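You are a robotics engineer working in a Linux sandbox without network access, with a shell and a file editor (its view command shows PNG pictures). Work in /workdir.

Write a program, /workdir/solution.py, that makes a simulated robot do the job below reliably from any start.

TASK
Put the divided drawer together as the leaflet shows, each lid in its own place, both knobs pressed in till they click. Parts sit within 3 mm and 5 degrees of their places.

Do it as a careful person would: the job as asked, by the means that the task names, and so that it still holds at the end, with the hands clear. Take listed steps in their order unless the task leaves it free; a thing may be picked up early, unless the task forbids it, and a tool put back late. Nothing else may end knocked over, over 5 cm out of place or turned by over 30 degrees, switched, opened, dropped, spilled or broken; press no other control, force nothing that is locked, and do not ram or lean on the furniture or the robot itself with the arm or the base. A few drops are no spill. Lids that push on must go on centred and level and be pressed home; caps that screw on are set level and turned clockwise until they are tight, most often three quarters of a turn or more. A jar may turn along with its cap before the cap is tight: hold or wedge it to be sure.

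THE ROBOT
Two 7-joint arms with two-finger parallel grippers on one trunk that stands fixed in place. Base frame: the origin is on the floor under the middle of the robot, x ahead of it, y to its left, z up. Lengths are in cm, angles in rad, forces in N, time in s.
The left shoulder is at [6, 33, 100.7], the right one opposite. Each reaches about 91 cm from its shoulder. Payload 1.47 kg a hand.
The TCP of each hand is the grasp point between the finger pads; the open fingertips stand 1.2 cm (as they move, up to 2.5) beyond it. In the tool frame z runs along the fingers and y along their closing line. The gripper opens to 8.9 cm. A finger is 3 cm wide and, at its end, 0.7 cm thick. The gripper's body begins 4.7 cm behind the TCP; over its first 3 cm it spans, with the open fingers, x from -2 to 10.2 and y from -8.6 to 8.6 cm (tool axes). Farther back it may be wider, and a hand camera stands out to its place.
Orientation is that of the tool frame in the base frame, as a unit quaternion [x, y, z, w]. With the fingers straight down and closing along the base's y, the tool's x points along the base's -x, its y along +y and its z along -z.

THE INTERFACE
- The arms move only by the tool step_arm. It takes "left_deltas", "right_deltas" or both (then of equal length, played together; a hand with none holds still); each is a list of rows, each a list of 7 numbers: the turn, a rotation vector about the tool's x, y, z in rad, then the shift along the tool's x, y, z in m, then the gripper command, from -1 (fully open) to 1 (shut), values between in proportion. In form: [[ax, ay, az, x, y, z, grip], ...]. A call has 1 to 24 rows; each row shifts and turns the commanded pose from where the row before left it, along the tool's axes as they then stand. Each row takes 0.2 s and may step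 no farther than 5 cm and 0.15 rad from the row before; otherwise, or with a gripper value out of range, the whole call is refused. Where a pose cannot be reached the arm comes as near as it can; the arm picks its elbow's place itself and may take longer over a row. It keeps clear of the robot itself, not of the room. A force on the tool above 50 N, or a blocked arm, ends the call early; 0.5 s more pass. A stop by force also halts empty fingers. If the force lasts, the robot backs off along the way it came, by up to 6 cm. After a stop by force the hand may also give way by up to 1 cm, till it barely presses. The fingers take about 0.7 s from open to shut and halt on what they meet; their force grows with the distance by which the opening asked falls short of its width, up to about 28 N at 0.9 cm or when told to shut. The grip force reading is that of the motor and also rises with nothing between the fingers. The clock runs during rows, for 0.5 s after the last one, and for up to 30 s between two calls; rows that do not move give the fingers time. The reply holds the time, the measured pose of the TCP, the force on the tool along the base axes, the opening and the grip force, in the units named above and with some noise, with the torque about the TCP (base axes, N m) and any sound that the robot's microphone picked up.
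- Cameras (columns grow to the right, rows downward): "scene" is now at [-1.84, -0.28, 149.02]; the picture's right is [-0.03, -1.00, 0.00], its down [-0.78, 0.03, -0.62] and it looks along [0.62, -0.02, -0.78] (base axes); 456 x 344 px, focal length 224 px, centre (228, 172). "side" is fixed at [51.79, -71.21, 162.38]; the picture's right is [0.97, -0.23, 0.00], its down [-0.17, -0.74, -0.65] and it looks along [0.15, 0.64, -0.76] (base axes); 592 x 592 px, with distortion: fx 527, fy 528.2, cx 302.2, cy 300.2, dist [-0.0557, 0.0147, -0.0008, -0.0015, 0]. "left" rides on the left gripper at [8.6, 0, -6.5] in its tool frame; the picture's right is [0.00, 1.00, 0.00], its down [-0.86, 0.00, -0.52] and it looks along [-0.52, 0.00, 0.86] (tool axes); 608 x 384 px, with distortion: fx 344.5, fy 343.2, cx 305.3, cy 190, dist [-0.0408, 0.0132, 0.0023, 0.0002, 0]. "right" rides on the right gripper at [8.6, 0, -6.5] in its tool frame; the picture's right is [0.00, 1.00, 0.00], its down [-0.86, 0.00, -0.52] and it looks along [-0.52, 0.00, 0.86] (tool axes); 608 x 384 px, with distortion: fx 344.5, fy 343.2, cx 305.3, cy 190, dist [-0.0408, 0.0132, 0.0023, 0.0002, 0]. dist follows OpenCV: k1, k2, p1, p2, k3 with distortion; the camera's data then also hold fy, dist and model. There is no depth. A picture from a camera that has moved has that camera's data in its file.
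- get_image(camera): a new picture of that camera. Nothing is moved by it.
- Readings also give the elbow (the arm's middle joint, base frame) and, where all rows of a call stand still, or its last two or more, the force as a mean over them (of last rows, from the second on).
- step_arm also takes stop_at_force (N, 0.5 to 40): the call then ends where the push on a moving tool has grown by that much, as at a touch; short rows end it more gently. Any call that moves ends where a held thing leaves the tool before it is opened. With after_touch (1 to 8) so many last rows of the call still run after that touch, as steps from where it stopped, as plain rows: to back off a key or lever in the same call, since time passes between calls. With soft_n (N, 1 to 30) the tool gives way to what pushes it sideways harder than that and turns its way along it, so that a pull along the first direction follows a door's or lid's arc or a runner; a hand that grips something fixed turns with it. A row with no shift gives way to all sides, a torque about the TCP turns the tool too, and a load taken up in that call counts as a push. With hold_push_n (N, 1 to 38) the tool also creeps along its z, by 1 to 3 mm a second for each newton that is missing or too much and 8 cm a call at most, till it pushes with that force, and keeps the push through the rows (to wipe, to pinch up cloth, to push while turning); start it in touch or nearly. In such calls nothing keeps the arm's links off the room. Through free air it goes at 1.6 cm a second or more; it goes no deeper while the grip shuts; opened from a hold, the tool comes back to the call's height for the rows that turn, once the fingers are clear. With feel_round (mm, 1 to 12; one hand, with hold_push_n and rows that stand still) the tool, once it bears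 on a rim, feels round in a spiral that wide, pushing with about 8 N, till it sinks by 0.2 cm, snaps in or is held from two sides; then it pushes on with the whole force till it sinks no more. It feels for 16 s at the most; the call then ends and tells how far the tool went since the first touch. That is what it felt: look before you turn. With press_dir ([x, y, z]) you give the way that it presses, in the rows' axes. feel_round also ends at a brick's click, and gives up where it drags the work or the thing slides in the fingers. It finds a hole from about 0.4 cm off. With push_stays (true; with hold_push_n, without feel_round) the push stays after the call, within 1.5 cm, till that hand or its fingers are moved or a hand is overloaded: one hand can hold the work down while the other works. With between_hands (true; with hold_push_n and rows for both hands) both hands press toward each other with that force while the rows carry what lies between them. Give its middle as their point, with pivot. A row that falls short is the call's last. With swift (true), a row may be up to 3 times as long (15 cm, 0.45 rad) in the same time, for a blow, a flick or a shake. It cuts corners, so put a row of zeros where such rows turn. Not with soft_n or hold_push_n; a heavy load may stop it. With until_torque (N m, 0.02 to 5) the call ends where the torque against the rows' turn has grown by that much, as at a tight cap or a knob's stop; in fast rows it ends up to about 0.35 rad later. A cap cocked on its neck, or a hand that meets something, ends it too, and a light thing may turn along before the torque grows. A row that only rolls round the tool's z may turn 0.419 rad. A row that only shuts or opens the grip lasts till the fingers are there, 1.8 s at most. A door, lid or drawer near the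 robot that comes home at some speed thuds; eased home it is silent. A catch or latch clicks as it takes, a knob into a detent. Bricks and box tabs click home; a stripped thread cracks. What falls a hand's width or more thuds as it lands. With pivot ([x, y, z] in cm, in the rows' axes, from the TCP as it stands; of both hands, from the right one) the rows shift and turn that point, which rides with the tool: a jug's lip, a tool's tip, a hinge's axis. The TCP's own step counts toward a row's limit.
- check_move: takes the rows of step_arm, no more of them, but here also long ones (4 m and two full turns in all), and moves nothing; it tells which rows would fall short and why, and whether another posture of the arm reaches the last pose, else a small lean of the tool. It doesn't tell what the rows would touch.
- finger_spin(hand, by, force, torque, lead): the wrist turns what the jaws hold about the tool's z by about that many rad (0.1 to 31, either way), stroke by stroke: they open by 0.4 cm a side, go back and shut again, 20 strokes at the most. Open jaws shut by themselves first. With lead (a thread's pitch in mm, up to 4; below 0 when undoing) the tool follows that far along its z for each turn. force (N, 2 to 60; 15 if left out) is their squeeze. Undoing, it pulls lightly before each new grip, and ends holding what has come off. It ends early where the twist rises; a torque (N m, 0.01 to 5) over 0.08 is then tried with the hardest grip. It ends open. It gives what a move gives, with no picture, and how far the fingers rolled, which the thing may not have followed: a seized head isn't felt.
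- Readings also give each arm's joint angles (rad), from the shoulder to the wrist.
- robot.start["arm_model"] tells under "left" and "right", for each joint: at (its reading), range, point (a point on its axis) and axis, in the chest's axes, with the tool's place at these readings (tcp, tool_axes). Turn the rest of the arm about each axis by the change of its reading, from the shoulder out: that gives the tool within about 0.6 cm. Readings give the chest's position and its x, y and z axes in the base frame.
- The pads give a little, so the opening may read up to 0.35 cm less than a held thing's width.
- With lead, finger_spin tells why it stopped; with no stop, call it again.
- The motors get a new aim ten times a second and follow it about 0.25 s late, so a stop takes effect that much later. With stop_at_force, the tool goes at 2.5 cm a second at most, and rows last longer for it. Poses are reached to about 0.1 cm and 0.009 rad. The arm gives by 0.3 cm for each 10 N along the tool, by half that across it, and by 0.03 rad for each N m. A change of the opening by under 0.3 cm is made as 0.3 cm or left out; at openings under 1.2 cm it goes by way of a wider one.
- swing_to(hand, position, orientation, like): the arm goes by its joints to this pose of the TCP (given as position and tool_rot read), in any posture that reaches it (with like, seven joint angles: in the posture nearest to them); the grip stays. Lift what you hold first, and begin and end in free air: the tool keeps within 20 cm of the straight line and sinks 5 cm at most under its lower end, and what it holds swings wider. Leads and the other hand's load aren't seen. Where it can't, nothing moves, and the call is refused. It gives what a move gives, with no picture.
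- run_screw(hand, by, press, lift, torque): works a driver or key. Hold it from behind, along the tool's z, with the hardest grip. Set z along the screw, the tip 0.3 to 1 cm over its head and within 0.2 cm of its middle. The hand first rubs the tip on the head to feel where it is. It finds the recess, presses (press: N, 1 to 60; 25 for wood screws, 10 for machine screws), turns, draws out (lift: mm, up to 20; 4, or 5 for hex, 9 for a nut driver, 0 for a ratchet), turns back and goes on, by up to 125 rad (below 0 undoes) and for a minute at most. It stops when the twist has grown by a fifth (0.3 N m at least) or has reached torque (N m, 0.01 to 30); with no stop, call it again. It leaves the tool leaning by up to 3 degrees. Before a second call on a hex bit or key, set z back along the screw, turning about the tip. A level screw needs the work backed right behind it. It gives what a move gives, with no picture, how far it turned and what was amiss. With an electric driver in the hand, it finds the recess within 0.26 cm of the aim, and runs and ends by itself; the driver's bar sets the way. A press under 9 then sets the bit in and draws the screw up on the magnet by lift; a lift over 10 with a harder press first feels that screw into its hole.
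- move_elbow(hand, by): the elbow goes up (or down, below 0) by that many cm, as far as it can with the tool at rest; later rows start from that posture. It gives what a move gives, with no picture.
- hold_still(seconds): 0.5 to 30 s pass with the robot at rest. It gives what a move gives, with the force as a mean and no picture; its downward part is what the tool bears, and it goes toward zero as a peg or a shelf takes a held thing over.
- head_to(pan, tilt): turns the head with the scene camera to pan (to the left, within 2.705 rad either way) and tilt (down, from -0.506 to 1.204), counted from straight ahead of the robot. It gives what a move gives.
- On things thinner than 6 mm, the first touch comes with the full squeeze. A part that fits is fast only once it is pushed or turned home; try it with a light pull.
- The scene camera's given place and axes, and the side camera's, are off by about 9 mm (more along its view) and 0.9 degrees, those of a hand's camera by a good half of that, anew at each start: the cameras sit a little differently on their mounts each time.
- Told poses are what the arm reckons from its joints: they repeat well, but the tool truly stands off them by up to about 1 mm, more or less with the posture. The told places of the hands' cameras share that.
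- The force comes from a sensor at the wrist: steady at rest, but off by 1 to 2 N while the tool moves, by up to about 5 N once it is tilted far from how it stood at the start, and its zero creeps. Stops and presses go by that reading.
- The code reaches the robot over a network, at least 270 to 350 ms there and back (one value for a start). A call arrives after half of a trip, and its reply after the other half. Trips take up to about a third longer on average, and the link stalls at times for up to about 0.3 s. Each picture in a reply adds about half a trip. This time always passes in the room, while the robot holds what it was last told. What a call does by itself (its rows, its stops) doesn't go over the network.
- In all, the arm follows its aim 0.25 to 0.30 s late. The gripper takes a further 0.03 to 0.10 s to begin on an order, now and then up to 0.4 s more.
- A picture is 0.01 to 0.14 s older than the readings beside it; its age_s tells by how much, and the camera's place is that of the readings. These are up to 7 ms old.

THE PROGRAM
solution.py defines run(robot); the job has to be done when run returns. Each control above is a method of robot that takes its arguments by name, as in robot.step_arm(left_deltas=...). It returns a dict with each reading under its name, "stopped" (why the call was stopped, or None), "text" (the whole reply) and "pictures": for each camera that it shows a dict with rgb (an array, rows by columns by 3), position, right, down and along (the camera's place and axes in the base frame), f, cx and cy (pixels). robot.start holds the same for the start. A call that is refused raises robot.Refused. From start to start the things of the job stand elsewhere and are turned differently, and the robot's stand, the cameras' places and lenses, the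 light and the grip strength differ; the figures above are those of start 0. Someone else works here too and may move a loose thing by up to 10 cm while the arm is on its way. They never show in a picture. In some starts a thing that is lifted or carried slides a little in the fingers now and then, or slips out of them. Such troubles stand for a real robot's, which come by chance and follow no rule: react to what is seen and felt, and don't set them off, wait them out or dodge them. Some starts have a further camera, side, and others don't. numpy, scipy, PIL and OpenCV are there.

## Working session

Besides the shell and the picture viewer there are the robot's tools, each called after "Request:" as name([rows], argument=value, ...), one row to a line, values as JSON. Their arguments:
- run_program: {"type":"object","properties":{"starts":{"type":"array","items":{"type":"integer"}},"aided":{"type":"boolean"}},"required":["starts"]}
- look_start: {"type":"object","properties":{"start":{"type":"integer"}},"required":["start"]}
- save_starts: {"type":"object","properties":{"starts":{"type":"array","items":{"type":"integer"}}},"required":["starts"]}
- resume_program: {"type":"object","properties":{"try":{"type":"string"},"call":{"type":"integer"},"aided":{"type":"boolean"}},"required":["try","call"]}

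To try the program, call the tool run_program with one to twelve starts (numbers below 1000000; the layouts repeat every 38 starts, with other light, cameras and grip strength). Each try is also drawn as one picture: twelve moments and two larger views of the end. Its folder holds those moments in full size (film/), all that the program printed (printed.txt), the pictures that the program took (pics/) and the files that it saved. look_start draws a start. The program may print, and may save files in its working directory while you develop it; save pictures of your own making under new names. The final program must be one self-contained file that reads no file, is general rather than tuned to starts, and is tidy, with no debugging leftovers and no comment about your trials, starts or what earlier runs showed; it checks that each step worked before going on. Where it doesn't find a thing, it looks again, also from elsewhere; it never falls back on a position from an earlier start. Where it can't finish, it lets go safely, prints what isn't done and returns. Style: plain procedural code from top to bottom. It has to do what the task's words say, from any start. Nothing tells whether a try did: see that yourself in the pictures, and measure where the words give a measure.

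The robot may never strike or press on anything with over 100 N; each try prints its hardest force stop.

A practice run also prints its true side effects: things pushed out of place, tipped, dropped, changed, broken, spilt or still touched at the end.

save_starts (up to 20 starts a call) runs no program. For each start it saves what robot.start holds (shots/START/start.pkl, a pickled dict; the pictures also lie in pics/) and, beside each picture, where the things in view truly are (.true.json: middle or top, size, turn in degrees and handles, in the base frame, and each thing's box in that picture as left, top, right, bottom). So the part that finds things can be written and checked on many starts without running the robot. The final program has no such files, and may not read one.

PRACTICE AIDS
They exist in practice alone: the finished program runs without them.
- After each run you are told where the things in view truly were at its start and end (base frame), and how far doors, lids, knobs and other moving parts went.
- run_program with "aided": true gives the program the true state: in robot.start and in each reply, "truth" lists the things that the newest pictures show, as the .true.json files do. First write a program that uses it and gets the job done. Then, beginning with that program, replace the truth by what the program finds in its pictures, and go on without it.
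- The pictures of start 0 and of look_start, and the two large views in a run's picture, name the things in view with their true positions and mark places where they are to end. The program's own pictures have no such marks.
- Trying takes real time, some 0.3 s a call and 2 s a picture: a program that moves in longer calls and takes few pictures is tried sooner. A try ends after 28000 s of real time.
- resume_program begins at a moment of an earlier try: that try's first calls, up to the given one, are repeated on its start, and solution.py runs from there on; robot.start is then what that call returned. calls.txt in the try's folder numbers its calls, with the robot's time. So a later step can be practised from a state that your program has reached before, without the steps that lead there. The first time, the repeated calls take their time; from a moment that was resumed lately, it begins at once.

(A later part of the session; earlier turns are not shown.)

```bash
cd /workdir; cat src/65_recovery.py
```

```text
# ---------------------------------------------------------------- finding what has fallen
# A fallen part may lie any way on anything. A guess at how it lies is a row of six numbers:
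# x, y, the height of its lowest corner over the table, and its yaw, pitch and roll.

DIRECTIONS = 12


def fresh_edges(view, known):
    """For each direction, a sharp and a blunt map of the edges that no known thing accounts for."""
    (gx, gy), covered = view["slopes"], covered_mask(view, []) > 0
    pixels, normals = (np.vstack(part) for part in zip(*[edge_points(view, thing, known)[1:] for thing in known]))
    columns, rows = np.round(pixels).astype(int).T
    sharp, blunt = [], []
    for angle in np.arange(DIRECTIONS) * np.pi / DIRECTIONS:
        c, s = np.cos(angle), np.sin(angle)
        across, lengthwise = np.linalg.norm(gx * c + gy * s, axis=2), np.linalg.norm(gx * s - gy * c, axis=2)
        crest = across >= cv2.dilate(across, stroke_kernel(c, s, 1))
        old = np.zeros_like(across)
        old[rows, columns] = np.abs(normals @ [c, s]) > 0.9
        edges = np.clip((across - 2 * lengthwise) / (4 * view["noise"]) - 0.3, 0, 1) * crest
        edges = cv2.dilate(edges * (1 - 0.75 * cv2.dilate(old, np.ones((5, 5)))), stroke_kernel(c, s, 1))
        edges = cv2.filter2D(edges, -1, stroke_kernel(-s, c, 4) / stroke_kernel(-s, c, 4).sum())
        for maps, reach in ((sharp, 2), (blunt, 9)):
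            spread = [cv2.dilate(edges, stroke_kernel(c, s, k)) * (1 - k / (reach + 1)) for k in range(reach)]
            maps.append(np.pad(np.where(covered, 0.25, np.max(spread, 0))[3:-3, 3:-3], 3, constant_values=0.25))
    return np.array(sharp), np.array(blunt)


def stroke_kernel(dx, dy, reach):
    kernel = np.zeros((2 * reach + 1, 2 * reach + 1), np.uint8)
    for k in np.arange(-reach, reach + 0.1, 0.5):
        kernel[reach + round(k * dy), reach + round(k * dx)] = 1
    return kernel


def guessed_poses(guesses, half):
    axes = Rotation.from_euler("ZYX", guesses[:, 3:], degrees=True).as_matrix()
    return axes, np.c_[guesses[:, :2], TABLE + np.abs(guesses[:, 2]) + np.abs(axes[:, 2]) @ half]


def outline_scores(views, maps, half, axes, middles):
    """How well the edges of a block with these half sizes lie on the maps' edges, at each of many poses."""
    kinds = [(axis, np.insert(signs, axis, 0)) for axis in np.flatnonzero(half > 1)
             for signs in itertools.product((-1, 1), repeat=2)]
    signs = np.array([sign for _, sign in kinds])
    points = np.array([(sign + np.outer(np.linspace(-0.85, 0.85, 6), np.eye(3)[axis])) * half for axis, sign in kinds])
    weights, total, count = np.array([half[axis] ** 0.3 for axis, _ in kinds]), 0, 0
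    for view, edges in zip(views, maps):
        back = inverse(camera_of(view))
        turned, centres = back[:3, :3] @ axes, apply(back, middles)
        pixels = project(view, points.reshape(-1, 3) @ turned.transpose(0, 2, 1) + centres[:, None])
        pixels = pixels.reshape(-1, *points.shape[:2], 2)
        along = pixels[:, :, -1] - pixels[:, :, 0]
        direction = np.round(np.arctan2(along[..., 0], -along[..., 1]) * DIRECTIONS / np.pi).astype(int) % DIRECTIONS
        pixels = np.clip(pixels + 0.5, 0, np.array(edges.shape[:0:-1]) - 1).astype(int)
        eyes = -(centres[:, None] @ turned)
        seen = (eyes * signs > half * np.abs(signs)).any(2) * weights
        total += (edges[direction[..., None], pixels[..., 1], pixels[..., 0]].mean(2) * seen).sum(1)
        count += seen.sum(1)
    return total / count


def likely_poses(views, sharp, blunt, half, last, radius):
    """Poses of a block that fell near the pose `last`, found by improving many random guesses."""
    random = np.random.default_rng(int(job.reading["time_s"]))

    def scores(guesses, maps):
        return np.concatenate([outline_scores(views, maps, half, *guessed_poses(part, half))
                               for part in np.array_split(guesses, len(guesses) // 2000 + 1)])

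    count, spin = 100000, 4 * radius if half[0] > 2 * half[1] else 90
    guesses = random.normal([*last[:2, 3], 0, heading(last), 0, 0], [radius, radius, 3.5, spin, 12, 0], (count, 6))
    guesses[:, 5] = random.uniform(-90, 90, count)
    on_table, flat = random.random((2, count)) < 0.4
    guesses[on_table, 2] = guesses[flat, 4] = 0
    guesses[flat, 5] = 90 * (random.random(flat.sum()) < 0.7)
    best = scores(guesses, blunt)
    for keep, rounds, maps, pace in ((4000, 12, blunt, 1.0), (800, 40, blunt, 0.6), (150, 120, sharp, 0.3)):
        guesses = guesses[np.argsort(-best)[:keep]]
        best = scores(guesses, maps)
        for _ in range(rounds):
            jumps = pace * random.standard_t(3, guesses.shape) * [3, 0.6, 1, 2, 5, 14]
            jumps *= random.random(guesses.shape) < 0.4
            yaws = np.radians(guesses[:, 3:4])
            jumps[:, :2] = jumps[:, :2] * np.cos(yaws) + jumps[:, 1::-1] * [-1, 1] * np.sin(yaws)
            new = scores(guesses + jumps, maps)
            guesses, best = guesses + jumps * (new > best)[:, None], np.maximum(new, best)
    found = []
    for k in np.argsort(-best):
        T = pose(*[part[0] for part in guessed_poses(guesses[k:k + 1], half)])
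        if len(found) < 6 and all(distance(T, other) > 0.7 for other in found):
            found.append(T)
    return found


def fit_block(views, thing, block, known):
    """Fits the thing in each of the ways that it could fill the block, and returns the best of these copies."""
    middle, ahead, copies = bounds_of(thing["model"])[0], place(thing)[:3, 0], []
    model = thing["model"] if is_board(thing) else job.models["underside"]
    for flip in (np.eye(4), turn(x=180), turn(y=180), turn(z=180)):
        copy = body(thing["name"], model, block @ flip @ shift(*-middle))
        if copy["T"][:3, 0] @ ahead > 0 and (copy["T"][2, 2] > -0.6 or not is_board(thing)):
            fit(views, [copy], [copy] + known, [(copy, [0.3, 0.3, 0.3, 3, 1.5, 1.5])], (5, 3, 2))
            copies.append(copy)
    return max(copies, key=lambda copy: copy["seen"] * (copy["support"] - 0.4), default=None)


def spot_fallen(views, thing, radius):
    """A copy of the thing as it lies in the views, or None."""
    (middle, half), last = bounds_of(thing["model"]), place(thing)
    known = [other for other in others(thing) if not other.get("missing") and not chain(other)[1]]
    sharp, blunt = zip(*[fresh_edges(view, known) for view in views])
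    straight_down = [level(last, TABLE + z) @ shift(*middle) for z in (0, RACK_FLOOR, FLOOR)]
    found = []
    for block in likely_poses(views, sharp, blunt, half, last, radius) + straight_down + [last @ shift(*middle)]:
        copy = fit_block(views, thing, block, known)
        if copy is None or apply(copy["T"], thing["model"]["corners"])[:, 2].min() < TABLE - 0.4:
            continue
        score = outline_scores(views, sharp, half, copy["T"][None, :3, :3], apply(copy["T"], [middle]))[0]
        note("  fallen?", score, copy["support"], copy["seen"], gap(copy["model"], copy["T"], known), tw(copy["T"]))
        if score > 0.42 and copy["support"] > 0.55 and gap(copy["model"], copy["T"], known) > -0.65:
            found.append((score + copy["support"], copy))
    return max(found, key=lambda entry: entry[0])[1] if found else None


def spot_knob(views, knob, radius):
    """A copy of the knob as it lies on its side in the views, level or tipped onto its collar, or None."""
    halves = [np.c_[KNOB_PROFILE * [1, side], np.full(len(KNOB_PROFILE), 1.2)] for side in (1, -1)]
    outline = np.vstack([halves[0][::-1], halves[1]])
    runs = np.diff(outline, axis=0)
    outline = (np.vstack([outline[:-1] + share * runs for share in (0.25, 0.75)]),
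               np.tile(runs / np.linalg.norm(runs, axis=1, keepdims=True), (2, 1)), [[0, 0, 1.2], [1.4, 0, 1.0]])
    spots, rest, copies = around(place(knob)[:3, 3], 3 * radius, TABLE, 0.2), others(knob), []
    for view in views:
        for _, T in search(view, [outline], spots, np.arange(0, 360, 12), rest, 3, 1.0):
            for lie in (shift(z=KNOB / 2), shift(z=1.35) @ turn(y=16)):
                copy = body(knob["name"], knob["model"], T @ lie)
                fit(views, [copy], [copy] + rest, [(copy, [0.3, 0.3, 0.03, 0.01, 2, 10])], (5, 3, 2))
                note("  knob?", _, copy["support"], copy["seen"], tw(copy["T"]))
                copies += [copy] * bool(copy["support"] > 0.5 and copy["seen"] > 30)
    return max(copies, key=lambda copy: copy["support"], default=None)


def find_fallen(thing, radius):
    """Looks for a part round the place where it was last known to be. Tells whether it was found."""
    last = place(thing)
    centre = last[:3, 3] * [1, 1, 0] + [0, 0, TABLE + 2]
    hand = nearer_hand(centre)
    views = [view for yaw, lean in ((0, 12), (70, -18), (-70, -18))
             for view in look_at(hand, centre, 28 + 2 * radius, bearing(hand, centre) / 2 + yaw, lean)]
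    is_knob = "knob" in thing["name"]
    copy = views and (spot_knob if is_knob else spot_fallen)(views, thing, radius)
    if not copy:
        return False
    note("FOUND", thing["name"], tw(copy["T"]), "from", tw(last))
    T = copy["T"]
    if not thing["parent"] or distance(T, last) > 0.6 or angle_between(T, last) > 4:
        may_lean = is_knob or is_board(thing) and gap(thing["model"], T, others(thing)) < 0.4
        standing = [level(T, z) for z in (TABLE, TABLE + RACK_FLOOR)
                    if -0.25 < T[2, 3] - z < 0.4 and angle_between(T, level(T, z)) < (2.5 if may_lean else 12)]
        thing["T"], thing["parent"] = (standing + [T])[0], None
        thing["fallen"], thing["astray"] = not (standing or is_knob), False
        thing.pop("rest", None)
    return True


# ---------------------------------------------------------------- taking up what has fallen

def grip_places(thing, step):
    """How far from its middle a board may be gripped, without turning in the fingers by its weight."""
    half = bounds_of(thing["model"])[1]
    most = min(half[0] - 1.3, 290 / np.prod(half))
    return np.linspace(-most, most, 2 * int(most / step) + 1)


def edge_grasps():
    """Ways to grip a lid by two edges; those that let the hand turn it nearest to upright cost least."""
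    return [(6 + max(0, abs(tilt) - (110 if tilt > 0 else 80)) / 6 - depth,
             pinch(2 * LID_HALF, [0, 0, (LID_PLUG + LID_TOP) / 2], yaw, tilt) @ shift(z=depth))
            for yaw in range(0, 360, 90) for tilt in range(-170, 171, 10) if abs(tilt) > 65 for depth in (0.8, 0, -0.8)]


def rescue_grasps(hand, thing):
    """Ways to grip a fallen thing. A board may also be taken by its top and its foot, best where hand_over likes it."""
    if not is_board(thing):
        return grasps_of(thing) + edge_grasps()
    (middle, half), face, grasps = bounds_of(thing["model"]), np.sign(place(thing)[2, 1]), []
    lying, handy = shift(*middle) @ turn(x=-90 * (face or 1)), -3.2 * face * np.sign(SHOULDERS[hand][1])
    for along, yaw, tilt in itertools.product(grip_places(thing, 1.4), (0, 180), (0, 15, 30, -15, -30)):
        corner = 1.55 * np.sin(np.radians(abs(tilt)))
        for depth in (3.0, 1.6):
            tips = middle + [along, 0, half[2] - depth]
            grasps.append((abs(tilt) / 8 + abs(along) / 4 + 3 - depth, pinch(2 * half[1], tips, yaw, tilt)))
        for depth in (2 * half[1] + 0.7, 2 * half[1] - 0.15, min(1.4 * half[1], 0.8)):
            tips = [along, 0, half[1] - depth + corner]
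            cost = 4 + abs(tilt) / 8 + abs(along - handy) / 4 + 1.5 / depth
            grasps.append((cost, lying @ pinch(2 * half[2], tips, yaw, tilt)))
    return grasps


def plan_rescue(thing, T):
    """The easiest (hand, grasp) to take the thing at the pose T, or None. Some chance keeps tries from repeating."""
    options, random = [], np.random.default_rng(int(job.reading["time_s"]))
    for hand in free_hands():
        for cost, grasp in rescue_grasps(hand, thing):
            target = T @ grasp
            slant = np.degrees(np.arccos(np.clip(-target[2, 2], -1, 1)))
            spare = slant < 55 and min(reach_left(hand, shift(z=z) @ target) for z in (0, 4))
            if spare > 0:
                cost += max(0, 2 - spare) + (slant / 20) ** 2 + abs(roll(hand, target)) / 120 + 0.7 * random.random()
                options.append((cost, hand, grasp))
    for _, hand, grasp in sorted(options, key=lambda option: option[0])[:400]:
        width = width_of(thing, grasp)
        if room(T @ grasp, width + 1.6, [thing]) > 0.1 and room(T @ grasp, width, [thing]) > 0.08:
            return hand, grasp
    return None


def contacts_on(thing, outward):
    """Where the shut fingers meet a thing from one side, as (cost, tool pose in the thing's frame)."""
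    here, (middle, half), contacts = place(thing), bounds_of(thing["model"]), []
    tips = apply(here, middle) + outward * min(half / (np.abs(outward @ here[:3, :3]) + 1e-3))
    for yaw, tilt in itertools.product(range(-90, 91, 30), (0, 15, 30)):
        T = pinch(0, tips + [0, 0, 0.025 * tilt], yaw, tilt)
        while gap(gripper_at(0), T, [thing]) < 0:
            T = shift(*(0.2 * outward)) @ T
        contacts.append((tilt / 8 + abs(yaw) / 90, inverse(here) @ T))
    return contacts


def plan_draw_out(thing):
    """A push from behind, or else a drag by its top, that brings a thing to where it can be gripped.

    A board that does not lie flat goes most surely along its length. What was tried before comes last.
    """
    here, model, rest, tried = place(thing), thing["model"], others(thing), thing.setdefault("tried", [])
    propped = is_board(thing) and np.abs(here[2, :3]).max() < 0.99
    margin = min(0, gap(model, here, rest)) - 0.2
    nearest, options = min(here[0, 3] - 0.5, job.things["holder"]["T"][0, 3] + 1), []
    for yaw, stroke in itertools.product(range(0, 360, 90), (shove, drag)):
        way = apply(turn(z=heading(here) + yaw), [1, 0, 0])
        contacts = contacts_on(thing, -way if stroke is shove else np.array([0, 0, 1.0]))
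        cost = 0.5 * way[0] + 3 * (stroke is drag) + 8 * (propped and yaw % 180 > 0)
        cost += 4 * sum(old is stroke and old_way @ way > 0.7 for old, old_way in tried)
        options += [(cost + length, length, way, stroke, contacts) for length in (3, 5, 7, 9, 11)]
    for _, length, way, stroke, contacts in sorted(options, key=lambda option: option[0]):
        poses = [here] + line(here, shift(*(length * way)) @ here, 1.0)
        if poses[-1][0, 3] > nearest and all(gap(model, T, rest) > margin for T in poses):
            poses = [shift(*(-0.7 * way)) @ here] * (stroke is shove) + poses
            plan = plan_stroke(thing, poses, contacts, 0.1, 0)
            if plan and plan_rescue(thing, poses[-1]):
                tried.append((stroke, way))
                return stroke, (*plan, poses)
    raise Setback(f"the {thing['name']} lies where it cannot be gripped")


def draw_out(thing):
    stroke, (hand, contact, poses) = plan_draw_out(thing)
    note("DRAW OUT", thing["name"], stroke.__name__, hand, (poses[-1] - poses[0])[:3, 3], tw(poses[0] @ contact))
    thing["missing"] = True
    set_opening(hand, 0)
    stroke(hand, contact, poses)
    set_opening(hand, OPEN)
    thing["T"] = poses[-1]


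def plan_hand_over(giver, taker):
    """The pose at which both hands can hold the board, slanted between them, and the taker's grasp."""
    thing, side = held_by(giver), np.sign(SHOULDERS[giver][1])
    hold, (middle, half) = inverse(thing["T"]), bounds_of(thing["model"])
    ahead, giving = 90 + 90 * side * np.sign(hold[1, 2]), [body("gripper", gripper_at(opening(giver) + 1), hold)]
    meetings = [shift(job.things["holder"]["T"][0, 3] + x, -side * y, TABLE + 21) @ turn(z=side * yaw)
                @ turn(x=side * 45) @ turn(z=ahead) for x in (4, 0, -4) for y in (0, 8, 16) for yaw in (45, 30, 15)]
    options = []
    for along, yaw in itertools.product(grip_places(thing, 0.9), (0, 180)):
        grasp = pinch(2 * half[1], middle + [along, 0, half[2] - 2.5], yaw)
        cost = abs(along) + 30 * max(0, 1.2 - gap(gripper_at(2 * half[1] + 2), grasp, giving))
        for meeting in meetings:
            T = meeting @ shift(*(-middle - [(hold[0, 3] + grasp[0, 3]) / 2, 0, 0]))
            spare = min(reach_left(giver, T @ hold), reach_left(taker, T @ grasp))
            options.append((cost + 2 * max(0, 6 - spare), T, grasp))
    return min(options, key=lambda option: option[0])[1:]


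def hand_over(giver):
    """Passes a board that is held by its edges to the other hand, which takes it by its faces. Returns that hand."""
    thing, taker = held_by(giver), HANDS[giver == "left"]
    (meeting, grasp), hold = plan_hand_over(giver, taker), inverse(thing["T"])
    note("HAND OVER", giver, tw(meeting), tw(hold), tw(grasp), reach_left(giver, meeting @ hold), reach_left(taker, meeting @ grasp))
    travel(giver, meeting @ hold)
    job.busy, views = None, [look(giver)]
    travel(taker, place(thing) @ grasp @ shift(z=-7))
    before = place(thing)  #dev
    refine(views + [look(taker)], [thing], [(thing, [0.4, 0.4, 0.05, 0.5, 0.3, 3])], (12, 8, 5, 3, 2))
    note("  seen", tw(inverse(before) @ place(thing)), thing["support"])
    grip(taker, thing, grasp)
    withdraw(giver)
    park(giver)
    return taker


def tipped_spots(hand):
    """Poses in which a lid that is held by its edges stands on the lower one, leaning so as to fall onto its plug."""
    lid = held_by(hand)
    grasp = inverse(lid["T"])
    down = grasp[:3, 2] * [1, 1, 0] / np.linalg.norm(grasp[:2, 2])
    edge = shift(*(LID_HALF * down))
    for lean, (spot, *_) in itertools.product((52, 62, 72, 105), free_spots(lid)):
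        tipped = edge @ turn(*(lean * np.cross([0, 0, 1], down))) @ inverse(edge) @ shift(z=-LID_PLUG)
        if (tipped @ grasp)[2, 2] < -0.48:
            poses = [spot @ turn(z=yaw) @ tipped for yaw in range(0, 360, 30)]
            yield from sorted(poses, key=lambda T: abs(roll(hand, T @ grasp)))[:5]


def put_down(hand, must=True):
    """Stands the held part on a free spot, from where it can be taken anew."""
    thing = held_by(hand)
    if is_board(thing) and abs(thing["T"][1, 2]) > 0.5:
        hand = hand_over(hand)
    grasp = inverse(thing["T"])
    tipped = "lid" in thing["name"] and width_of(thing, grasp) > PEG
    for goals in [()] if tipped else [thing.get("goals"), ()]:
        for spot in tipped_spots(hand) if tipped else itertools.chain.from_iterable(free_spots(thing)):
            if (min(reach_left(hand, shift(z=z) @ spot @ grasp) for z in (0, 4)) > 0.5
                    and room(spot @ grasp, opening(hand) + 1.0) > 0.05 and can_go_on(thing, spot, goals)):
                note("PUT DOWN", thing["name"], hand, tw(spot))
                set_down(hand, spot)
                thing["missing"] = True
                return
    if must:
        raise Setback(f"there is no spot to set the {thing['name']} down")


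def clear_hands(wanted=()):
    """Puts down what the hands hold, unless it is wanted and still sits in the fingers as it was taken."""
    for hand in HANDS:
        thing = held_by(hand)
        if thing and not (thing["name"] in wanted and thing["ready"]):
            put_down(hand, thing["name"] not in wanted or "home" not in thing)


def find_lid(lid, everywhere):
    """One picture shows where a lid lies; it takes several to tell which way up."""
    spotted = find_again(lid, "lid", everywhere)
    return find_fallen(lid, 2 if spotted else 8 if everywhere else 4) or spotted


def search_for(thing):
    if thing["parent"] is job.things["holder"]:
        find_again(thing["parent"], "holder")
    if "lid" in thing["name"]:
        return find_lid(thing, False) or find_lid(thing, True)
    return find_fallen(thing, 4) or find_fallen(thing, 8)


def find_part(thing):
    """Looks for a part that is not where it was thought to be, and stands it on the table if it has fallen."""
    for _ in range(6):
        if thing.get("missing"):
            if not search_for(thing) and thing["parent"] is None:
                raise Setback(f"the {thing['name']} was not found")
            thing["missing"], thing["searched"] = False, True
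        if not thing.get("fallen"):
            return
        plan = plan_rescue(thing, place(thing))
        if plan:
            note("STAND UP", thing["name"], plan[0], width_of(thing, plan[1]), tw(plan[1]))
            take(plan[0], thing, plan[1])
            put_down(plan[0])
        else:
            draw_out(thing)
    raise Setback(f"the {thing['name']} could not be stood up")
```

```bash
cd /workdir; cat src/60_handling.py
```

```text
# ---------------------------------------------------------------- taking and carrying

def nudge(hand, *offsets, pace=0.15, rest=2, **options):
    """Shifts the tool by each of the offsets (base axes) from where it is, whatever it bears on."""
    return move(hand, *[shift(*offset) @ tool(hand) for offset in offsets], pace=pace, rest=rest, **options)


def touch(hand, offset, push=3.0, pace=0.15):
    """Moves by the offset until something pushes back. Tells whether it did."""
    stopped = nudge(hand, offset, pace=pace, rest=0, stop_at_force=push)
    if stopped and "left the tool" in stopped:
        raise Setback("the part left the fingers")
    return bool(stopped)


def pinch(width, tips, yaw=0.0, tilt=0.0):
    """The tool's pose with the middle of its fingertips at `tips`."""
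    return shift(*tips) @ pointing(yaw, tilt) @ shift(z=-fingertip(width))


def width_of(thing, grasp):
    """How wide the thing is between the fingers."""
    if is_board(thing):
        return 2 * bounds_of(thing["model"])[1] @ np.abs(grasp[:3, 1])
    if "lid" in thing["name"]:
        return PEG if grasp[2, 2] < -0.6 else 2 * LID_HALF
    return KNOB


def grasps_of(thing):
    """Ways to grip a thing, as (cost, tool pose in the thing's frame)."""
    model = thing["model"]
    if "lid" in thing["name"]:
        return [(tilt / 6 + 0.3 * (yaw % 90 > 0), turn(z=yaw) @ pinch(
            PEG, [0.025 * tilt, 0, LID_TOP + 0.25 + 1.55 * np.sin(np.radians(tilt))], 0, tilt))
            for yaw in range(0, 360, 15) for tilt in (0, 10, 18, 26, 34, 42)]
    if "knob" in thing["name"]:
        return [(tilt / 6 + abs(lean) / 20 + yaw / 30 + 6 * (1.1 - depth),
                 turn(x=lean) @ turn(y=-tilt) @ pinch(KNOB, [-0.1, 0, 0], yaw) @ shift(z=depth))
                for tilt in (6, 12, 20, 28) for lean in (0, 15, 30, -15)
                for yaw in (0, 180) for depth in (1.1, 0.7, 0.4)]
    middle, half = bounds_of(model)
    return [(abs(tilt) / 8 + abs(along) / 2 + 3.3 - depth,
             pinch(2 * half[1], middle + [along, 0, half[2] - depth / 2], yaw, tilt) @ shift(z=depth / 2))
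            for yaw in (0, 180) for tilt in (0, 8, 15, 22, 30, -8, -15, -22, -30)
            for along in (0, -2.5, 2.5) for depth in (3.3, 2.5, 1.8)]


def plan_grasp(thing, goals, rise, margin=0.0):
    """The easiest (cost, hand, grasp, goal) that can take the thing, raise it and set it at one of the goals.

    If the gripper is to keep a wider "berth" at this thing and no grasp does, the roomiest one is taken.
    """
    here, options, tight = place(thing), [], []
    for hand, (cost, grasp), goal in itertools.product(HANDS, grasps_of(thing), goals):
        spare = min(reach_left(hand, T @ grasp) for T in (here, shift(z=3) @ here, goal, shift(z=rise) @ goal))
        if spare > margin:
            cost += max(0, 2 - spare) + max(abs(roll(hand, T @ grasp)) for T in (here, goal)) / 120
            options.append((cost, hand, grasp, goal))
    for option in sorted(options, key=lambda option: option[0])[:150]:
        cost, _, grasp, goal = option
        width = width_of(thing, grasp)
        berth = room(here @ grasp, width + 1.6, [thing])
        if berth > 0.1 + margin / 2 * is_board(thing) and room(goal @ grasp, width + 0.8, [thing]) > 0.08:
            if berth > thing.get("berth", 0):
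                return option
            tight.append((berth - 0.02 * cost, option))
    return max(tight, key=lambda entry: entry[0])[1] if tight else None


def play_of(thing):
    """How far a thing may be off along and about its own axes, where it rests or is held."""
    held = thing["parent"] in HANDS
    if thing.get("fallen"):
        return [0.2, 0.2, 0.2, 1, 1, 1]
    if "knob" in thing["name"]:
        resting = [0.03, 0.03, 0.01, 0.01, 0.2, 0.3] if thing["parent"] else [0.3, 0.3, 0.03, 0.01, 1, 5]
        return [0.08, 0.04, 0.02, 0.01, 1.5, 0.5] if held else resting
    if "lid" in thing["name"]:
        return [0.2, 0.2, 0.15, 0.8, 0.8, 5] if held else ON_TABLE
    if held:
        return [0.1, 0.04, 0.01, 0.03, 0.03, 0.03]
    return [0.4, 0.2, 0.05, 0.4, 0.1, 0.5] if thing["parent"] else [0.5, 0.5, 0.02, 0.1, 0.05, 2]


def is_board(thing):
    return "lid" not in thing["name"] and "knob" not in thing["name"]


def level(T, z):
    return shift(T[0, 3], T[1, 3], z) @ turn(z=heading(T))


def centred(T, thing):
    """A pose in the tool's frame, as the flat pads square it up."""
    middle, axes = bounds_of(thing["model"])[0], T[:3, :3]
    if is_board(thing):
        across = axes[:, np.argmax(np.abs(axes[1]))]
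        axes = rotation(np.cross(across * np.sign(across[1]), [0, 1, 0])) @ axes
    elif "knob" in thing["name"]:
        axes = rotation(np.cross(axes[:, 0], axes[:, 0] * [1, 0, 1])) @ axes
    return pose(axes, apply(T, middle) * [1, 0, 1] - axes @ middle)


def fit_in_hand(view, thing, T, reaches=(3, 2)):
    """Fits a held thing near a pose in the tool's frame: how well it then agrees with the picture, and its pose."""
    copy = body(thing["name"], thing["model"], T, thing["parent"])
    spread = [0.03, 0.03, 0.06, 0.03, 0.15, 0.1] if is_board(thing) else play_of(thing)
    fit([view], [copy], [copy], [(copy, spread)], reaches)
    return copy["detail"], copy["T"]


def follow_slide(view, thing):
    """Tells whether a held thing has sunk in the fingers since it was last seen, and if so notes by how much.

    A board that is held off its middle turns as it sinks, and has to be taken anew.
    """
    last, down = thing["seen in hand"], -view["hands"][thing["parent"]][2, :3]
    drops = np.arange(0, max(1.3, slack(thing["parent"], tool(thing["parent"]))), 0.12)
    tries = [fit_in_hand(view, thing, shift(*(drop * down)) @ last) for drop in drops]
    quality, T = max(tries, key=lambda entry: entry[0] - 0.05 * distance(entry[1], last))
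    sunk = (T - last)[:3, 3] @ down
    note("  in hand", round(tries[0][0], 2), round(quality, 2), sunk)
    if quality < tries[0][0] + 0.12 or sunk < 0.22:
        return False
    note("SLID", thing["name"], tw(inverse(last) @ T))
    thing["T"], thing["seen in hand"] = shift(*(sunk * down)) @ thing["T"], T
    if is_board(thing) and abs(inverse(T)[0, 3] - bounds_of(thing["model"])[0][0]) > 1.5:
        thing["ready"] = False
        raise Setback(f"the {thing['name']} has turned in the fingers")
    return True


def way_out(thing):
    """The shifts that free a thing from what holds it."""
    T = place(thing)
    if "knob" in thing["name"] and T[2, 3] > TABLE + 2:
        return [apply(turn(y=-3, z=heading(T)), [-2, 0, 0])]
    if "side" in thing["name"] and thing.get("astray") and not thing.get("fallen"):
        outward = 1.2 * np.sign(thing["home"][1, 3]) * T[:3, 1]
        return [outward, outward + [0, 0, 2.4]]
    return [[0, 0, 6.4 if thing.get("astray") else 2.4]]


def grip(hand, thing, grasp):
    """Brings the open fingers over the thing and closes them on it."""
    width, target = width_of(thing, grasp), place(thing) @ grasp
    set_opening(hand, width + 1.6)
    go(hand, target @ shift(z=-3.5), rest=1)
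    if move(hand, target, pace=0.5, stop_at_force=6):
        move(hand, target @ shift(z=-4), pace=1)
        thing["berth"] = room(target, width + 1.6, [thing]) + 0.3
        raise Setback(f"the fingers met something at the {thing['name']}")
    set_opening(hand, 0)
    play(hand, [], rest=2)
    note("gripped", opening(hand), job.reading[hand + "_grasp_force"], force(hand))
    if abs(opening(hand) - width) > 0.35:
        set_opening(hand, width + 1.6)
        move(hand, target @ shift(z=-4), pace=1)
        raise Setback(f"the fingers did not close on the {thing['name']}")
    thing["T"], thing["parent"] = centred(inverse(tool(hand)) @ place(thing), thing), hand


def take(hand, thing, grasp):
    """Grips the thing, after a last look at it from just above, and lifts it."""
    stand = thing["parent"]
    set_opening(hand, OPEN)
    travel(hand, lifted(hand, shift(z=5) @ place(thing) @ grasp, 0))
    before = place(thing)  #dev
    free = [(thing, play_of(thing))]
    if stand is job.things["holder"]:
        stand["rest"] = level(stand["T"], TABLE)
        free.append((stand, [1, 1, 0.01, 0.02, 0.02, 2]))
    elif stand is job.things["bottom"]:
        free += [entry for entry in drawer_play() if entry[0] is not thing]
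    refine([look(hand)], [mover for mover, _ in free], free, (8, 5, 3, 2))
    note("take", thing["name"], hand, tw(inverse(before) @ place(thing)), thing["support"], thing["detail"], thing["seen"])
    thing["missing"] = True
    doubtful = thing["support"] < 0.5 or is_board(thing) and thing["detail"] < 0.6
    if doubtful and not (thing.pop("searched", False) and (thing["support"] > 0.3 or thing["seen"] < 15)):
        raise Setback(f"the {thing['name']} is not where it was")
    grip(hand, thing, grasp)
    _, thing["seen in hand"] = fit_in_hand(look(hand), thing, thing["T"], (7, 4, 3, 2))
    note("  first", _, tw(inverse(thing["T"]) @ thing["seen in hand"]))
    way = way_out(thing)
    thing["missing"] = thing["astray"] = thing["fallen"] = thing["ready"] = False
    thing.pop("rest", None)
    if nudge(hand, *way, pace=0.4, rest=0, stop_at_force=15):
        raise Setback(f"the {thing['name']} does not come free")


def withdraw(hand):
    """Opens the fingers a little and draws them back, clear of what they held."""
    set_opening(hand, opening(hand) + 1.0)
    back = tool(hand) @ shift(z=-5)
    if move(hand, back, pace=0.8):
        move(hand, back, pace=0.8)
    set_opening(hand, OPEN)


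def let_go(hand, parent=None):
    thing = held_by(hand)
    thing["T"], thing["parent"] = (inverse(place(parent)) if parent else np.eye(4)) @ place(thing), parent
    withdraw(hand)


def is_same(found, thing):
    """Whether a lid that was spotted may have the wood of this one."""
    if "lid" not in thing["name"]:
        return True
    unlike = {lid["name"]: np.linalg.norm(lid["colour"] - found["colour"]) for lid in lids()}
    return unlike[thing["name"]] < min(unlike.values()) + 0.25


def find_again(thing, kind, everywhere=True):
    """Looks for a thing on the mat where it last lay, and then all over the table. Tells whether it was found."""
    last = place(thing)[:3, 3] * [1, 1, 0] + [0, 0, TABLE]
    at_hand = job.busy in free_hands() and np.linalg.norm(last - SHOULDERS[job.busy]) < 75
    hand = job.busy if at_hand else nearer_hand(last)
    nearby = ((view, last) for yaw in (0, 45) for view in look_at(hand, last, 36, bearing(hand, last) / 2 + yaw))
    for view, target in itertools.chain(nearby, table_views() if everywhere else []):
        found = [other for other in spot_things(view, kind, target, 18, thing) if is_same(other, thing)]
        if found:
            thing["T"], thing["parent"] = min(found, key=lambda other: distance(other["T"], place(thing)))["T"], None
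            thing["astray"] = thing["fallen"] = False
            return True
    return False


# ---------------------------------------------------------------- step 1: the bottom

def drawer_site():
    """Where the drawer is built: between the knobs' holder and the left rack, with its front to the robot."""
    holder, rack = job.things["holder"], job.things["left rack"]
    left, right = rack["T"][1, 3] + rack["model"]["low"][1], holder["T"][1, 3] + holder["model"]["high"][1]
    return shift(holder["T"][0, 3] + 4.5, (left + right) / 2 + 0.3, TABLE)


def work_area():
    return body("work area", solid([box((-13, 20), (-15.3, 15.3), (0, 7))], spacing=1.0), drawer_site())


def free_spots(thing):
    """Poses on the table, outside the work area, where the thing could be set down.

    Those near the drawer come first, those near the table's edge last.
    """
    site, holder, model = drawer_site()[:3, 3], job.things["holder"]["T"][0, 3], thing["model"]
    left, right = (job.things[hand + " rack"]["T"][1, 3] for hand in HANDS)
    spots = grid((holder - 6, holder + 18), (right - 21, left + 17.5), TABLE - model["low"][2], 1.5)
    obstacles = others(thing) + [work_area()]
    for spot in sorted(spots, key=lambda spot: np.linalg.norm((spot - site) * [2, 1, 0]) + 50 * (spot[0] < holder - 2)):
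        for yaw in (0, 90) if is_board(thing) else (0,):
            T = shift(*spot) @ turn(z=yaw)
            xs, ys, _ = apply(T, model["corners"]).T
            if (xs.min() > holder - 7 and right - 24 < ys.min() and ys.max() < left + 20.5
                    and gap(model, T, obstacles) > (1.4 if is_board(thing) else 2.0)):
                yield [T @ turn(z=angle) for angle in range(0, 360, 180 if is_board(thing) else 90)]


def can_go_on(thing, spot, goals):
    """Whether a hand could take the thing from the spot to one of the goals."""
    return not goals or plan_grasp(dict(thing, T=spot, parent=None), goals, 7, 0.7)


def set_down(hand, spot):
    """Lowers the held part till the table bears it, however it has slid in the fingers, and lets it go."""
    thing = held_by(hand)
    travel(hand, shift(z=4) @ spot @ inverse(thing["T"]))
    touch(hand, [0, 0, -4.8], 6, pace=0.22)
    note("  down", thing["name"], tw(inverse(spot) @ place(thing)), load(hand))
    thing["T"], thing["berth"] = inverse(tool(hand)) @ level(place(thing), spot[2, 3]), 0.55 * is_board(thing)
    let_go(hand)


def set_aside(thing, goals=()):
    """Moves a part to a free spot: out of the way, or to where the other hand can take it on to the goals.

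    If it cannot be gripped in the usual way, it is dealt with as if it had fallen.
    """
    for spots in free_spots(thing) if plan_grasp(thing, [place(thing)], 3) else []:
        plan = plan_grasp(thing, spots, 3)
        if plan and can_go_on(thing, plan[3], goals):
            _, hand, grasp, spot = plan
            note("aside", thing["name"], hand, tw(spot), plan[0])
            take(hand, thing, grasp)
            set_down(hand, spot)
            return
    thing["fallen"] = True
    raise Setback(f"the {thing['name']} cannot be set aside")


def bottom_fits(poses, margin=0.5):
    """Whether the bottom, led through the poses, stays on the table and clear of everything else."""
    bottom = job.things["bottom"]
    edge, rest = drawer_site()[0, 3] - 15, others(bottom)
    margin = min(margin, gap(bottom["model"], bottom["T"], rest) - 0.1)
    edge = min(edge, apply(bottom["T"], bottom["model"]["corners"])[:, 0].min() - 0.1)
    return all(apply(T, bottom["model"]["corners"])[:, 0].min() > edge and gap(bottom["model"], T, rest) > margin
               for T in reversed(poses))


def plan_stroke(thing, poses, contacts, margin, width=OPEN):
    """The easiest (hand, tool pose in the thing's frame) among the contacts that can go through the poses."""
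    options = []
    for hand, (cost, contact) in itertools.product(free_hands(), contacts):
        spare = min(reach_left(hand, T @ contact) for T in (poses[0], poses[-1], shift(z=3) @ poses[0]))
        if spare > 0:
            options.append((cost + max(0, 3 - spare) + 0.5 * (hand != job.busy), hand, contact))
    for _, hand, contact in sorted(options, key=lambda option: option[0])[:12]:
        if all(gap(gripper_at(width), T @ contact, others(thing)) > margin for T in poses[::2] + poses[-1:]):
            return hand, contact
    return None


def plan_drag(goal):
    """A drag of the bottom in a straight line, with the open fingers pressed on its top."""
    start = job.things["bottom"]["T"]
    poses = [start] + line(start, pose(start[:3, :3], goal), 2.0)
    contacts = [(tilt / 8 + np.hypot(x, y) / 4 + abs(wrap(yaw)) / 90, shift(x, y) @ turn(z=yaw - heading(start)) @
                 pinch(OPEN, [0, 0, FLOOR + 1.55 * np.sin(np.radians(tilt))], 0, tilt))
                for x, y in ((0, 0), (0, 6), (0, -6)) for yaw in range(-90, 91, 30) for tilt in (0, 12, 24, 36)]
    stroke = bottom_fits(poses, 0.2) and plan_stroke(job.things["bottom"], poses, contacts, 0.5)
    return stroke and (*stroke, poses)


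def plan_turn(start, angle):
    """A turn of the bottom, with the open fingers pushing near one end of a long edge."""
    for side in (1, -1):
        pivot = shift(y=-21 * side * np.sign(angle))
        poses = [start @ pivot @ turn(z=a) @ inverse(pivot) for a in np.linspace(0, angle, int(abs(angle) / 2.5) + 2)]
        tips = [side * (BOTTOM_HALF[0] + 1.5), 7 * side * np.sign(angle), 0.35]
        contacts = [(0, pinch(OPEN, tips, yaw)) for yaw in (0, 180)]
        stroke = plan_stroke(job.things["bottom"], [start @ shift(x=0.7 * side)] + poses, contacts, 0.4)
        if stroke and bottom_fits(poses[::2] + poses[-1:]):
            yield (*stroke, [start @ shift(x=0.7 * side)] + poses)


def drag(hand, contact, poses):
    """Presses the fingertips on a thing and leads it from the first pose to the last."""
    travel(hand, shift(z=2.2) @ poses[0] @ contact, rest=0)
    if not touch(hand, [0, 0, -2.8], 4, pace=0.25):
        raise Setback("the fingers found nothing to drag")
    play(hand, [], rest=3, hold_push_n=22)
    way = (poses[-1] - poses[0])[:3, 3]
    nudge(hand, way * (1 + 0.4 / np.linalg.norm(way)), pace=0.6, rest=1, hold_push_n=22)
    nudge(hand, [0, 0, 2], pace=0.7, rest=0)


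def shove(hand, contact, poses):
    """Lowers the fingers behind a thing, at the first pose, and pushes it from the second pose to the last."""
    travel(hand, shift(z=1.5) @ poses[0] @ contact, rest=0)
    if move(hand, poses[0] @ contact, pace=0.3, stop_at_force=4):
        raise Setback("the fingers came down on what they were to push")
    move(hand, *[T @ contact for T in poses[1:]], pace=0.6, rest=1, stop_at_force=12)
    move(hand, poses[-1] @ inverse(poses[1]) @ poses[0] @ contact, shift(z=2) @ tool(hand), pace=0.7)


def next_stroke(site):
    """The next push or drag that brings the bottom nearer to the site.

    It is turned the way that avoids its "barred" heading, at which the rack and the holder leave the least room.
    """
    bottom = job.things["bottom"]
    start, barred = bottom["T"], bottom.get("barred", -72)
    wanted = -((heading(start) - barred) % 180 + barred)
    if abs(wanted) > 2:
        middle = site[:3, 3] + [5, -1, 0]
        spots = sorted(around(middle, 6, TABLE, 2), key=lambda spot: np.linalg.norm(spot - start[:3, 3]))
        for most in (24, 16, 9, 5):
            angle = np.clip(wanted, -most, most)
            turns = list(plan_turn(start, angle)) or list(plan_turn(start, 0.65 * angle) if abs(angle) > 15 else [])
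            if turns:
                return shove, min(turns, key=lambda stroke: np.linalg.norm(stroke[2][-1][:3, 3] - middle))
            for spot in spots:
                there = pose(start[:3, :3], spot)
                if distance(there, start) > 1.5 and bottom_fits([there], 1.0) and any(plan_turn(there, angle)):
                    plan = plan_drag(spot)
                    if plan:
                        return drag, plan
        if abs(wanted) > 15:
            bottom["barred"] = (heading(start) + 3 * np.sign(wanted)) % 180 - 180
    else:
        for goal in (site[:3, 3], site[:3, 3] + [6, 0, 0], [start[0, 3], site[1, 3], TABLE]):
            plan = np.linalg.norm(goal - start[:3, 3]) > 0.3 and plan_drag(goal)
            if plan:
                return drag, plan
    raise Setback("the bottom is hemmed in")


def lay_bottom():
    """Brings the bottom to the site, square to the racks, since it is too wide to be lifted."""
    bottom, site = job.things["bottom"], drawer_site()
    clear_hands()
    for lid in lids():
        find_part(lid)
        if gap(lid["model"], lid["T"], [work_area()]) < 0.3:
            set_aside(lid)
    for _ in range(36):
        if not find_again(bottom, "bottom"):
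            raise Setback("the bottom was not found")
        bottom["T"] = level(bottom["T"], TABLE) @ turn(z=wrap(heading(bottom["T"]), 180) - heading(bottom["T"]))
        note("bottom at", tw(inverse(site) @ bottom["T"]), "cpu", time.process_time() - DEV["t0"])
        if abs(heading(bottom["T"])) < 2.5 and (np.abs(bottom["T"][:2, 3] - site[:2, 3]) < [0.8, 0.6]).all():
            bottom["home"] = np.eye(4)
            return
        stroke, plan = next_stroke(site)
        note("stroke", stroke.__name__, plan[0], tw(inverse(site) @ plan[2][-1]))
        stroke(*plan)
        bottom["T"] = plan[2][-1]
    raise Setback("the bottom could not be brought to its place")
```

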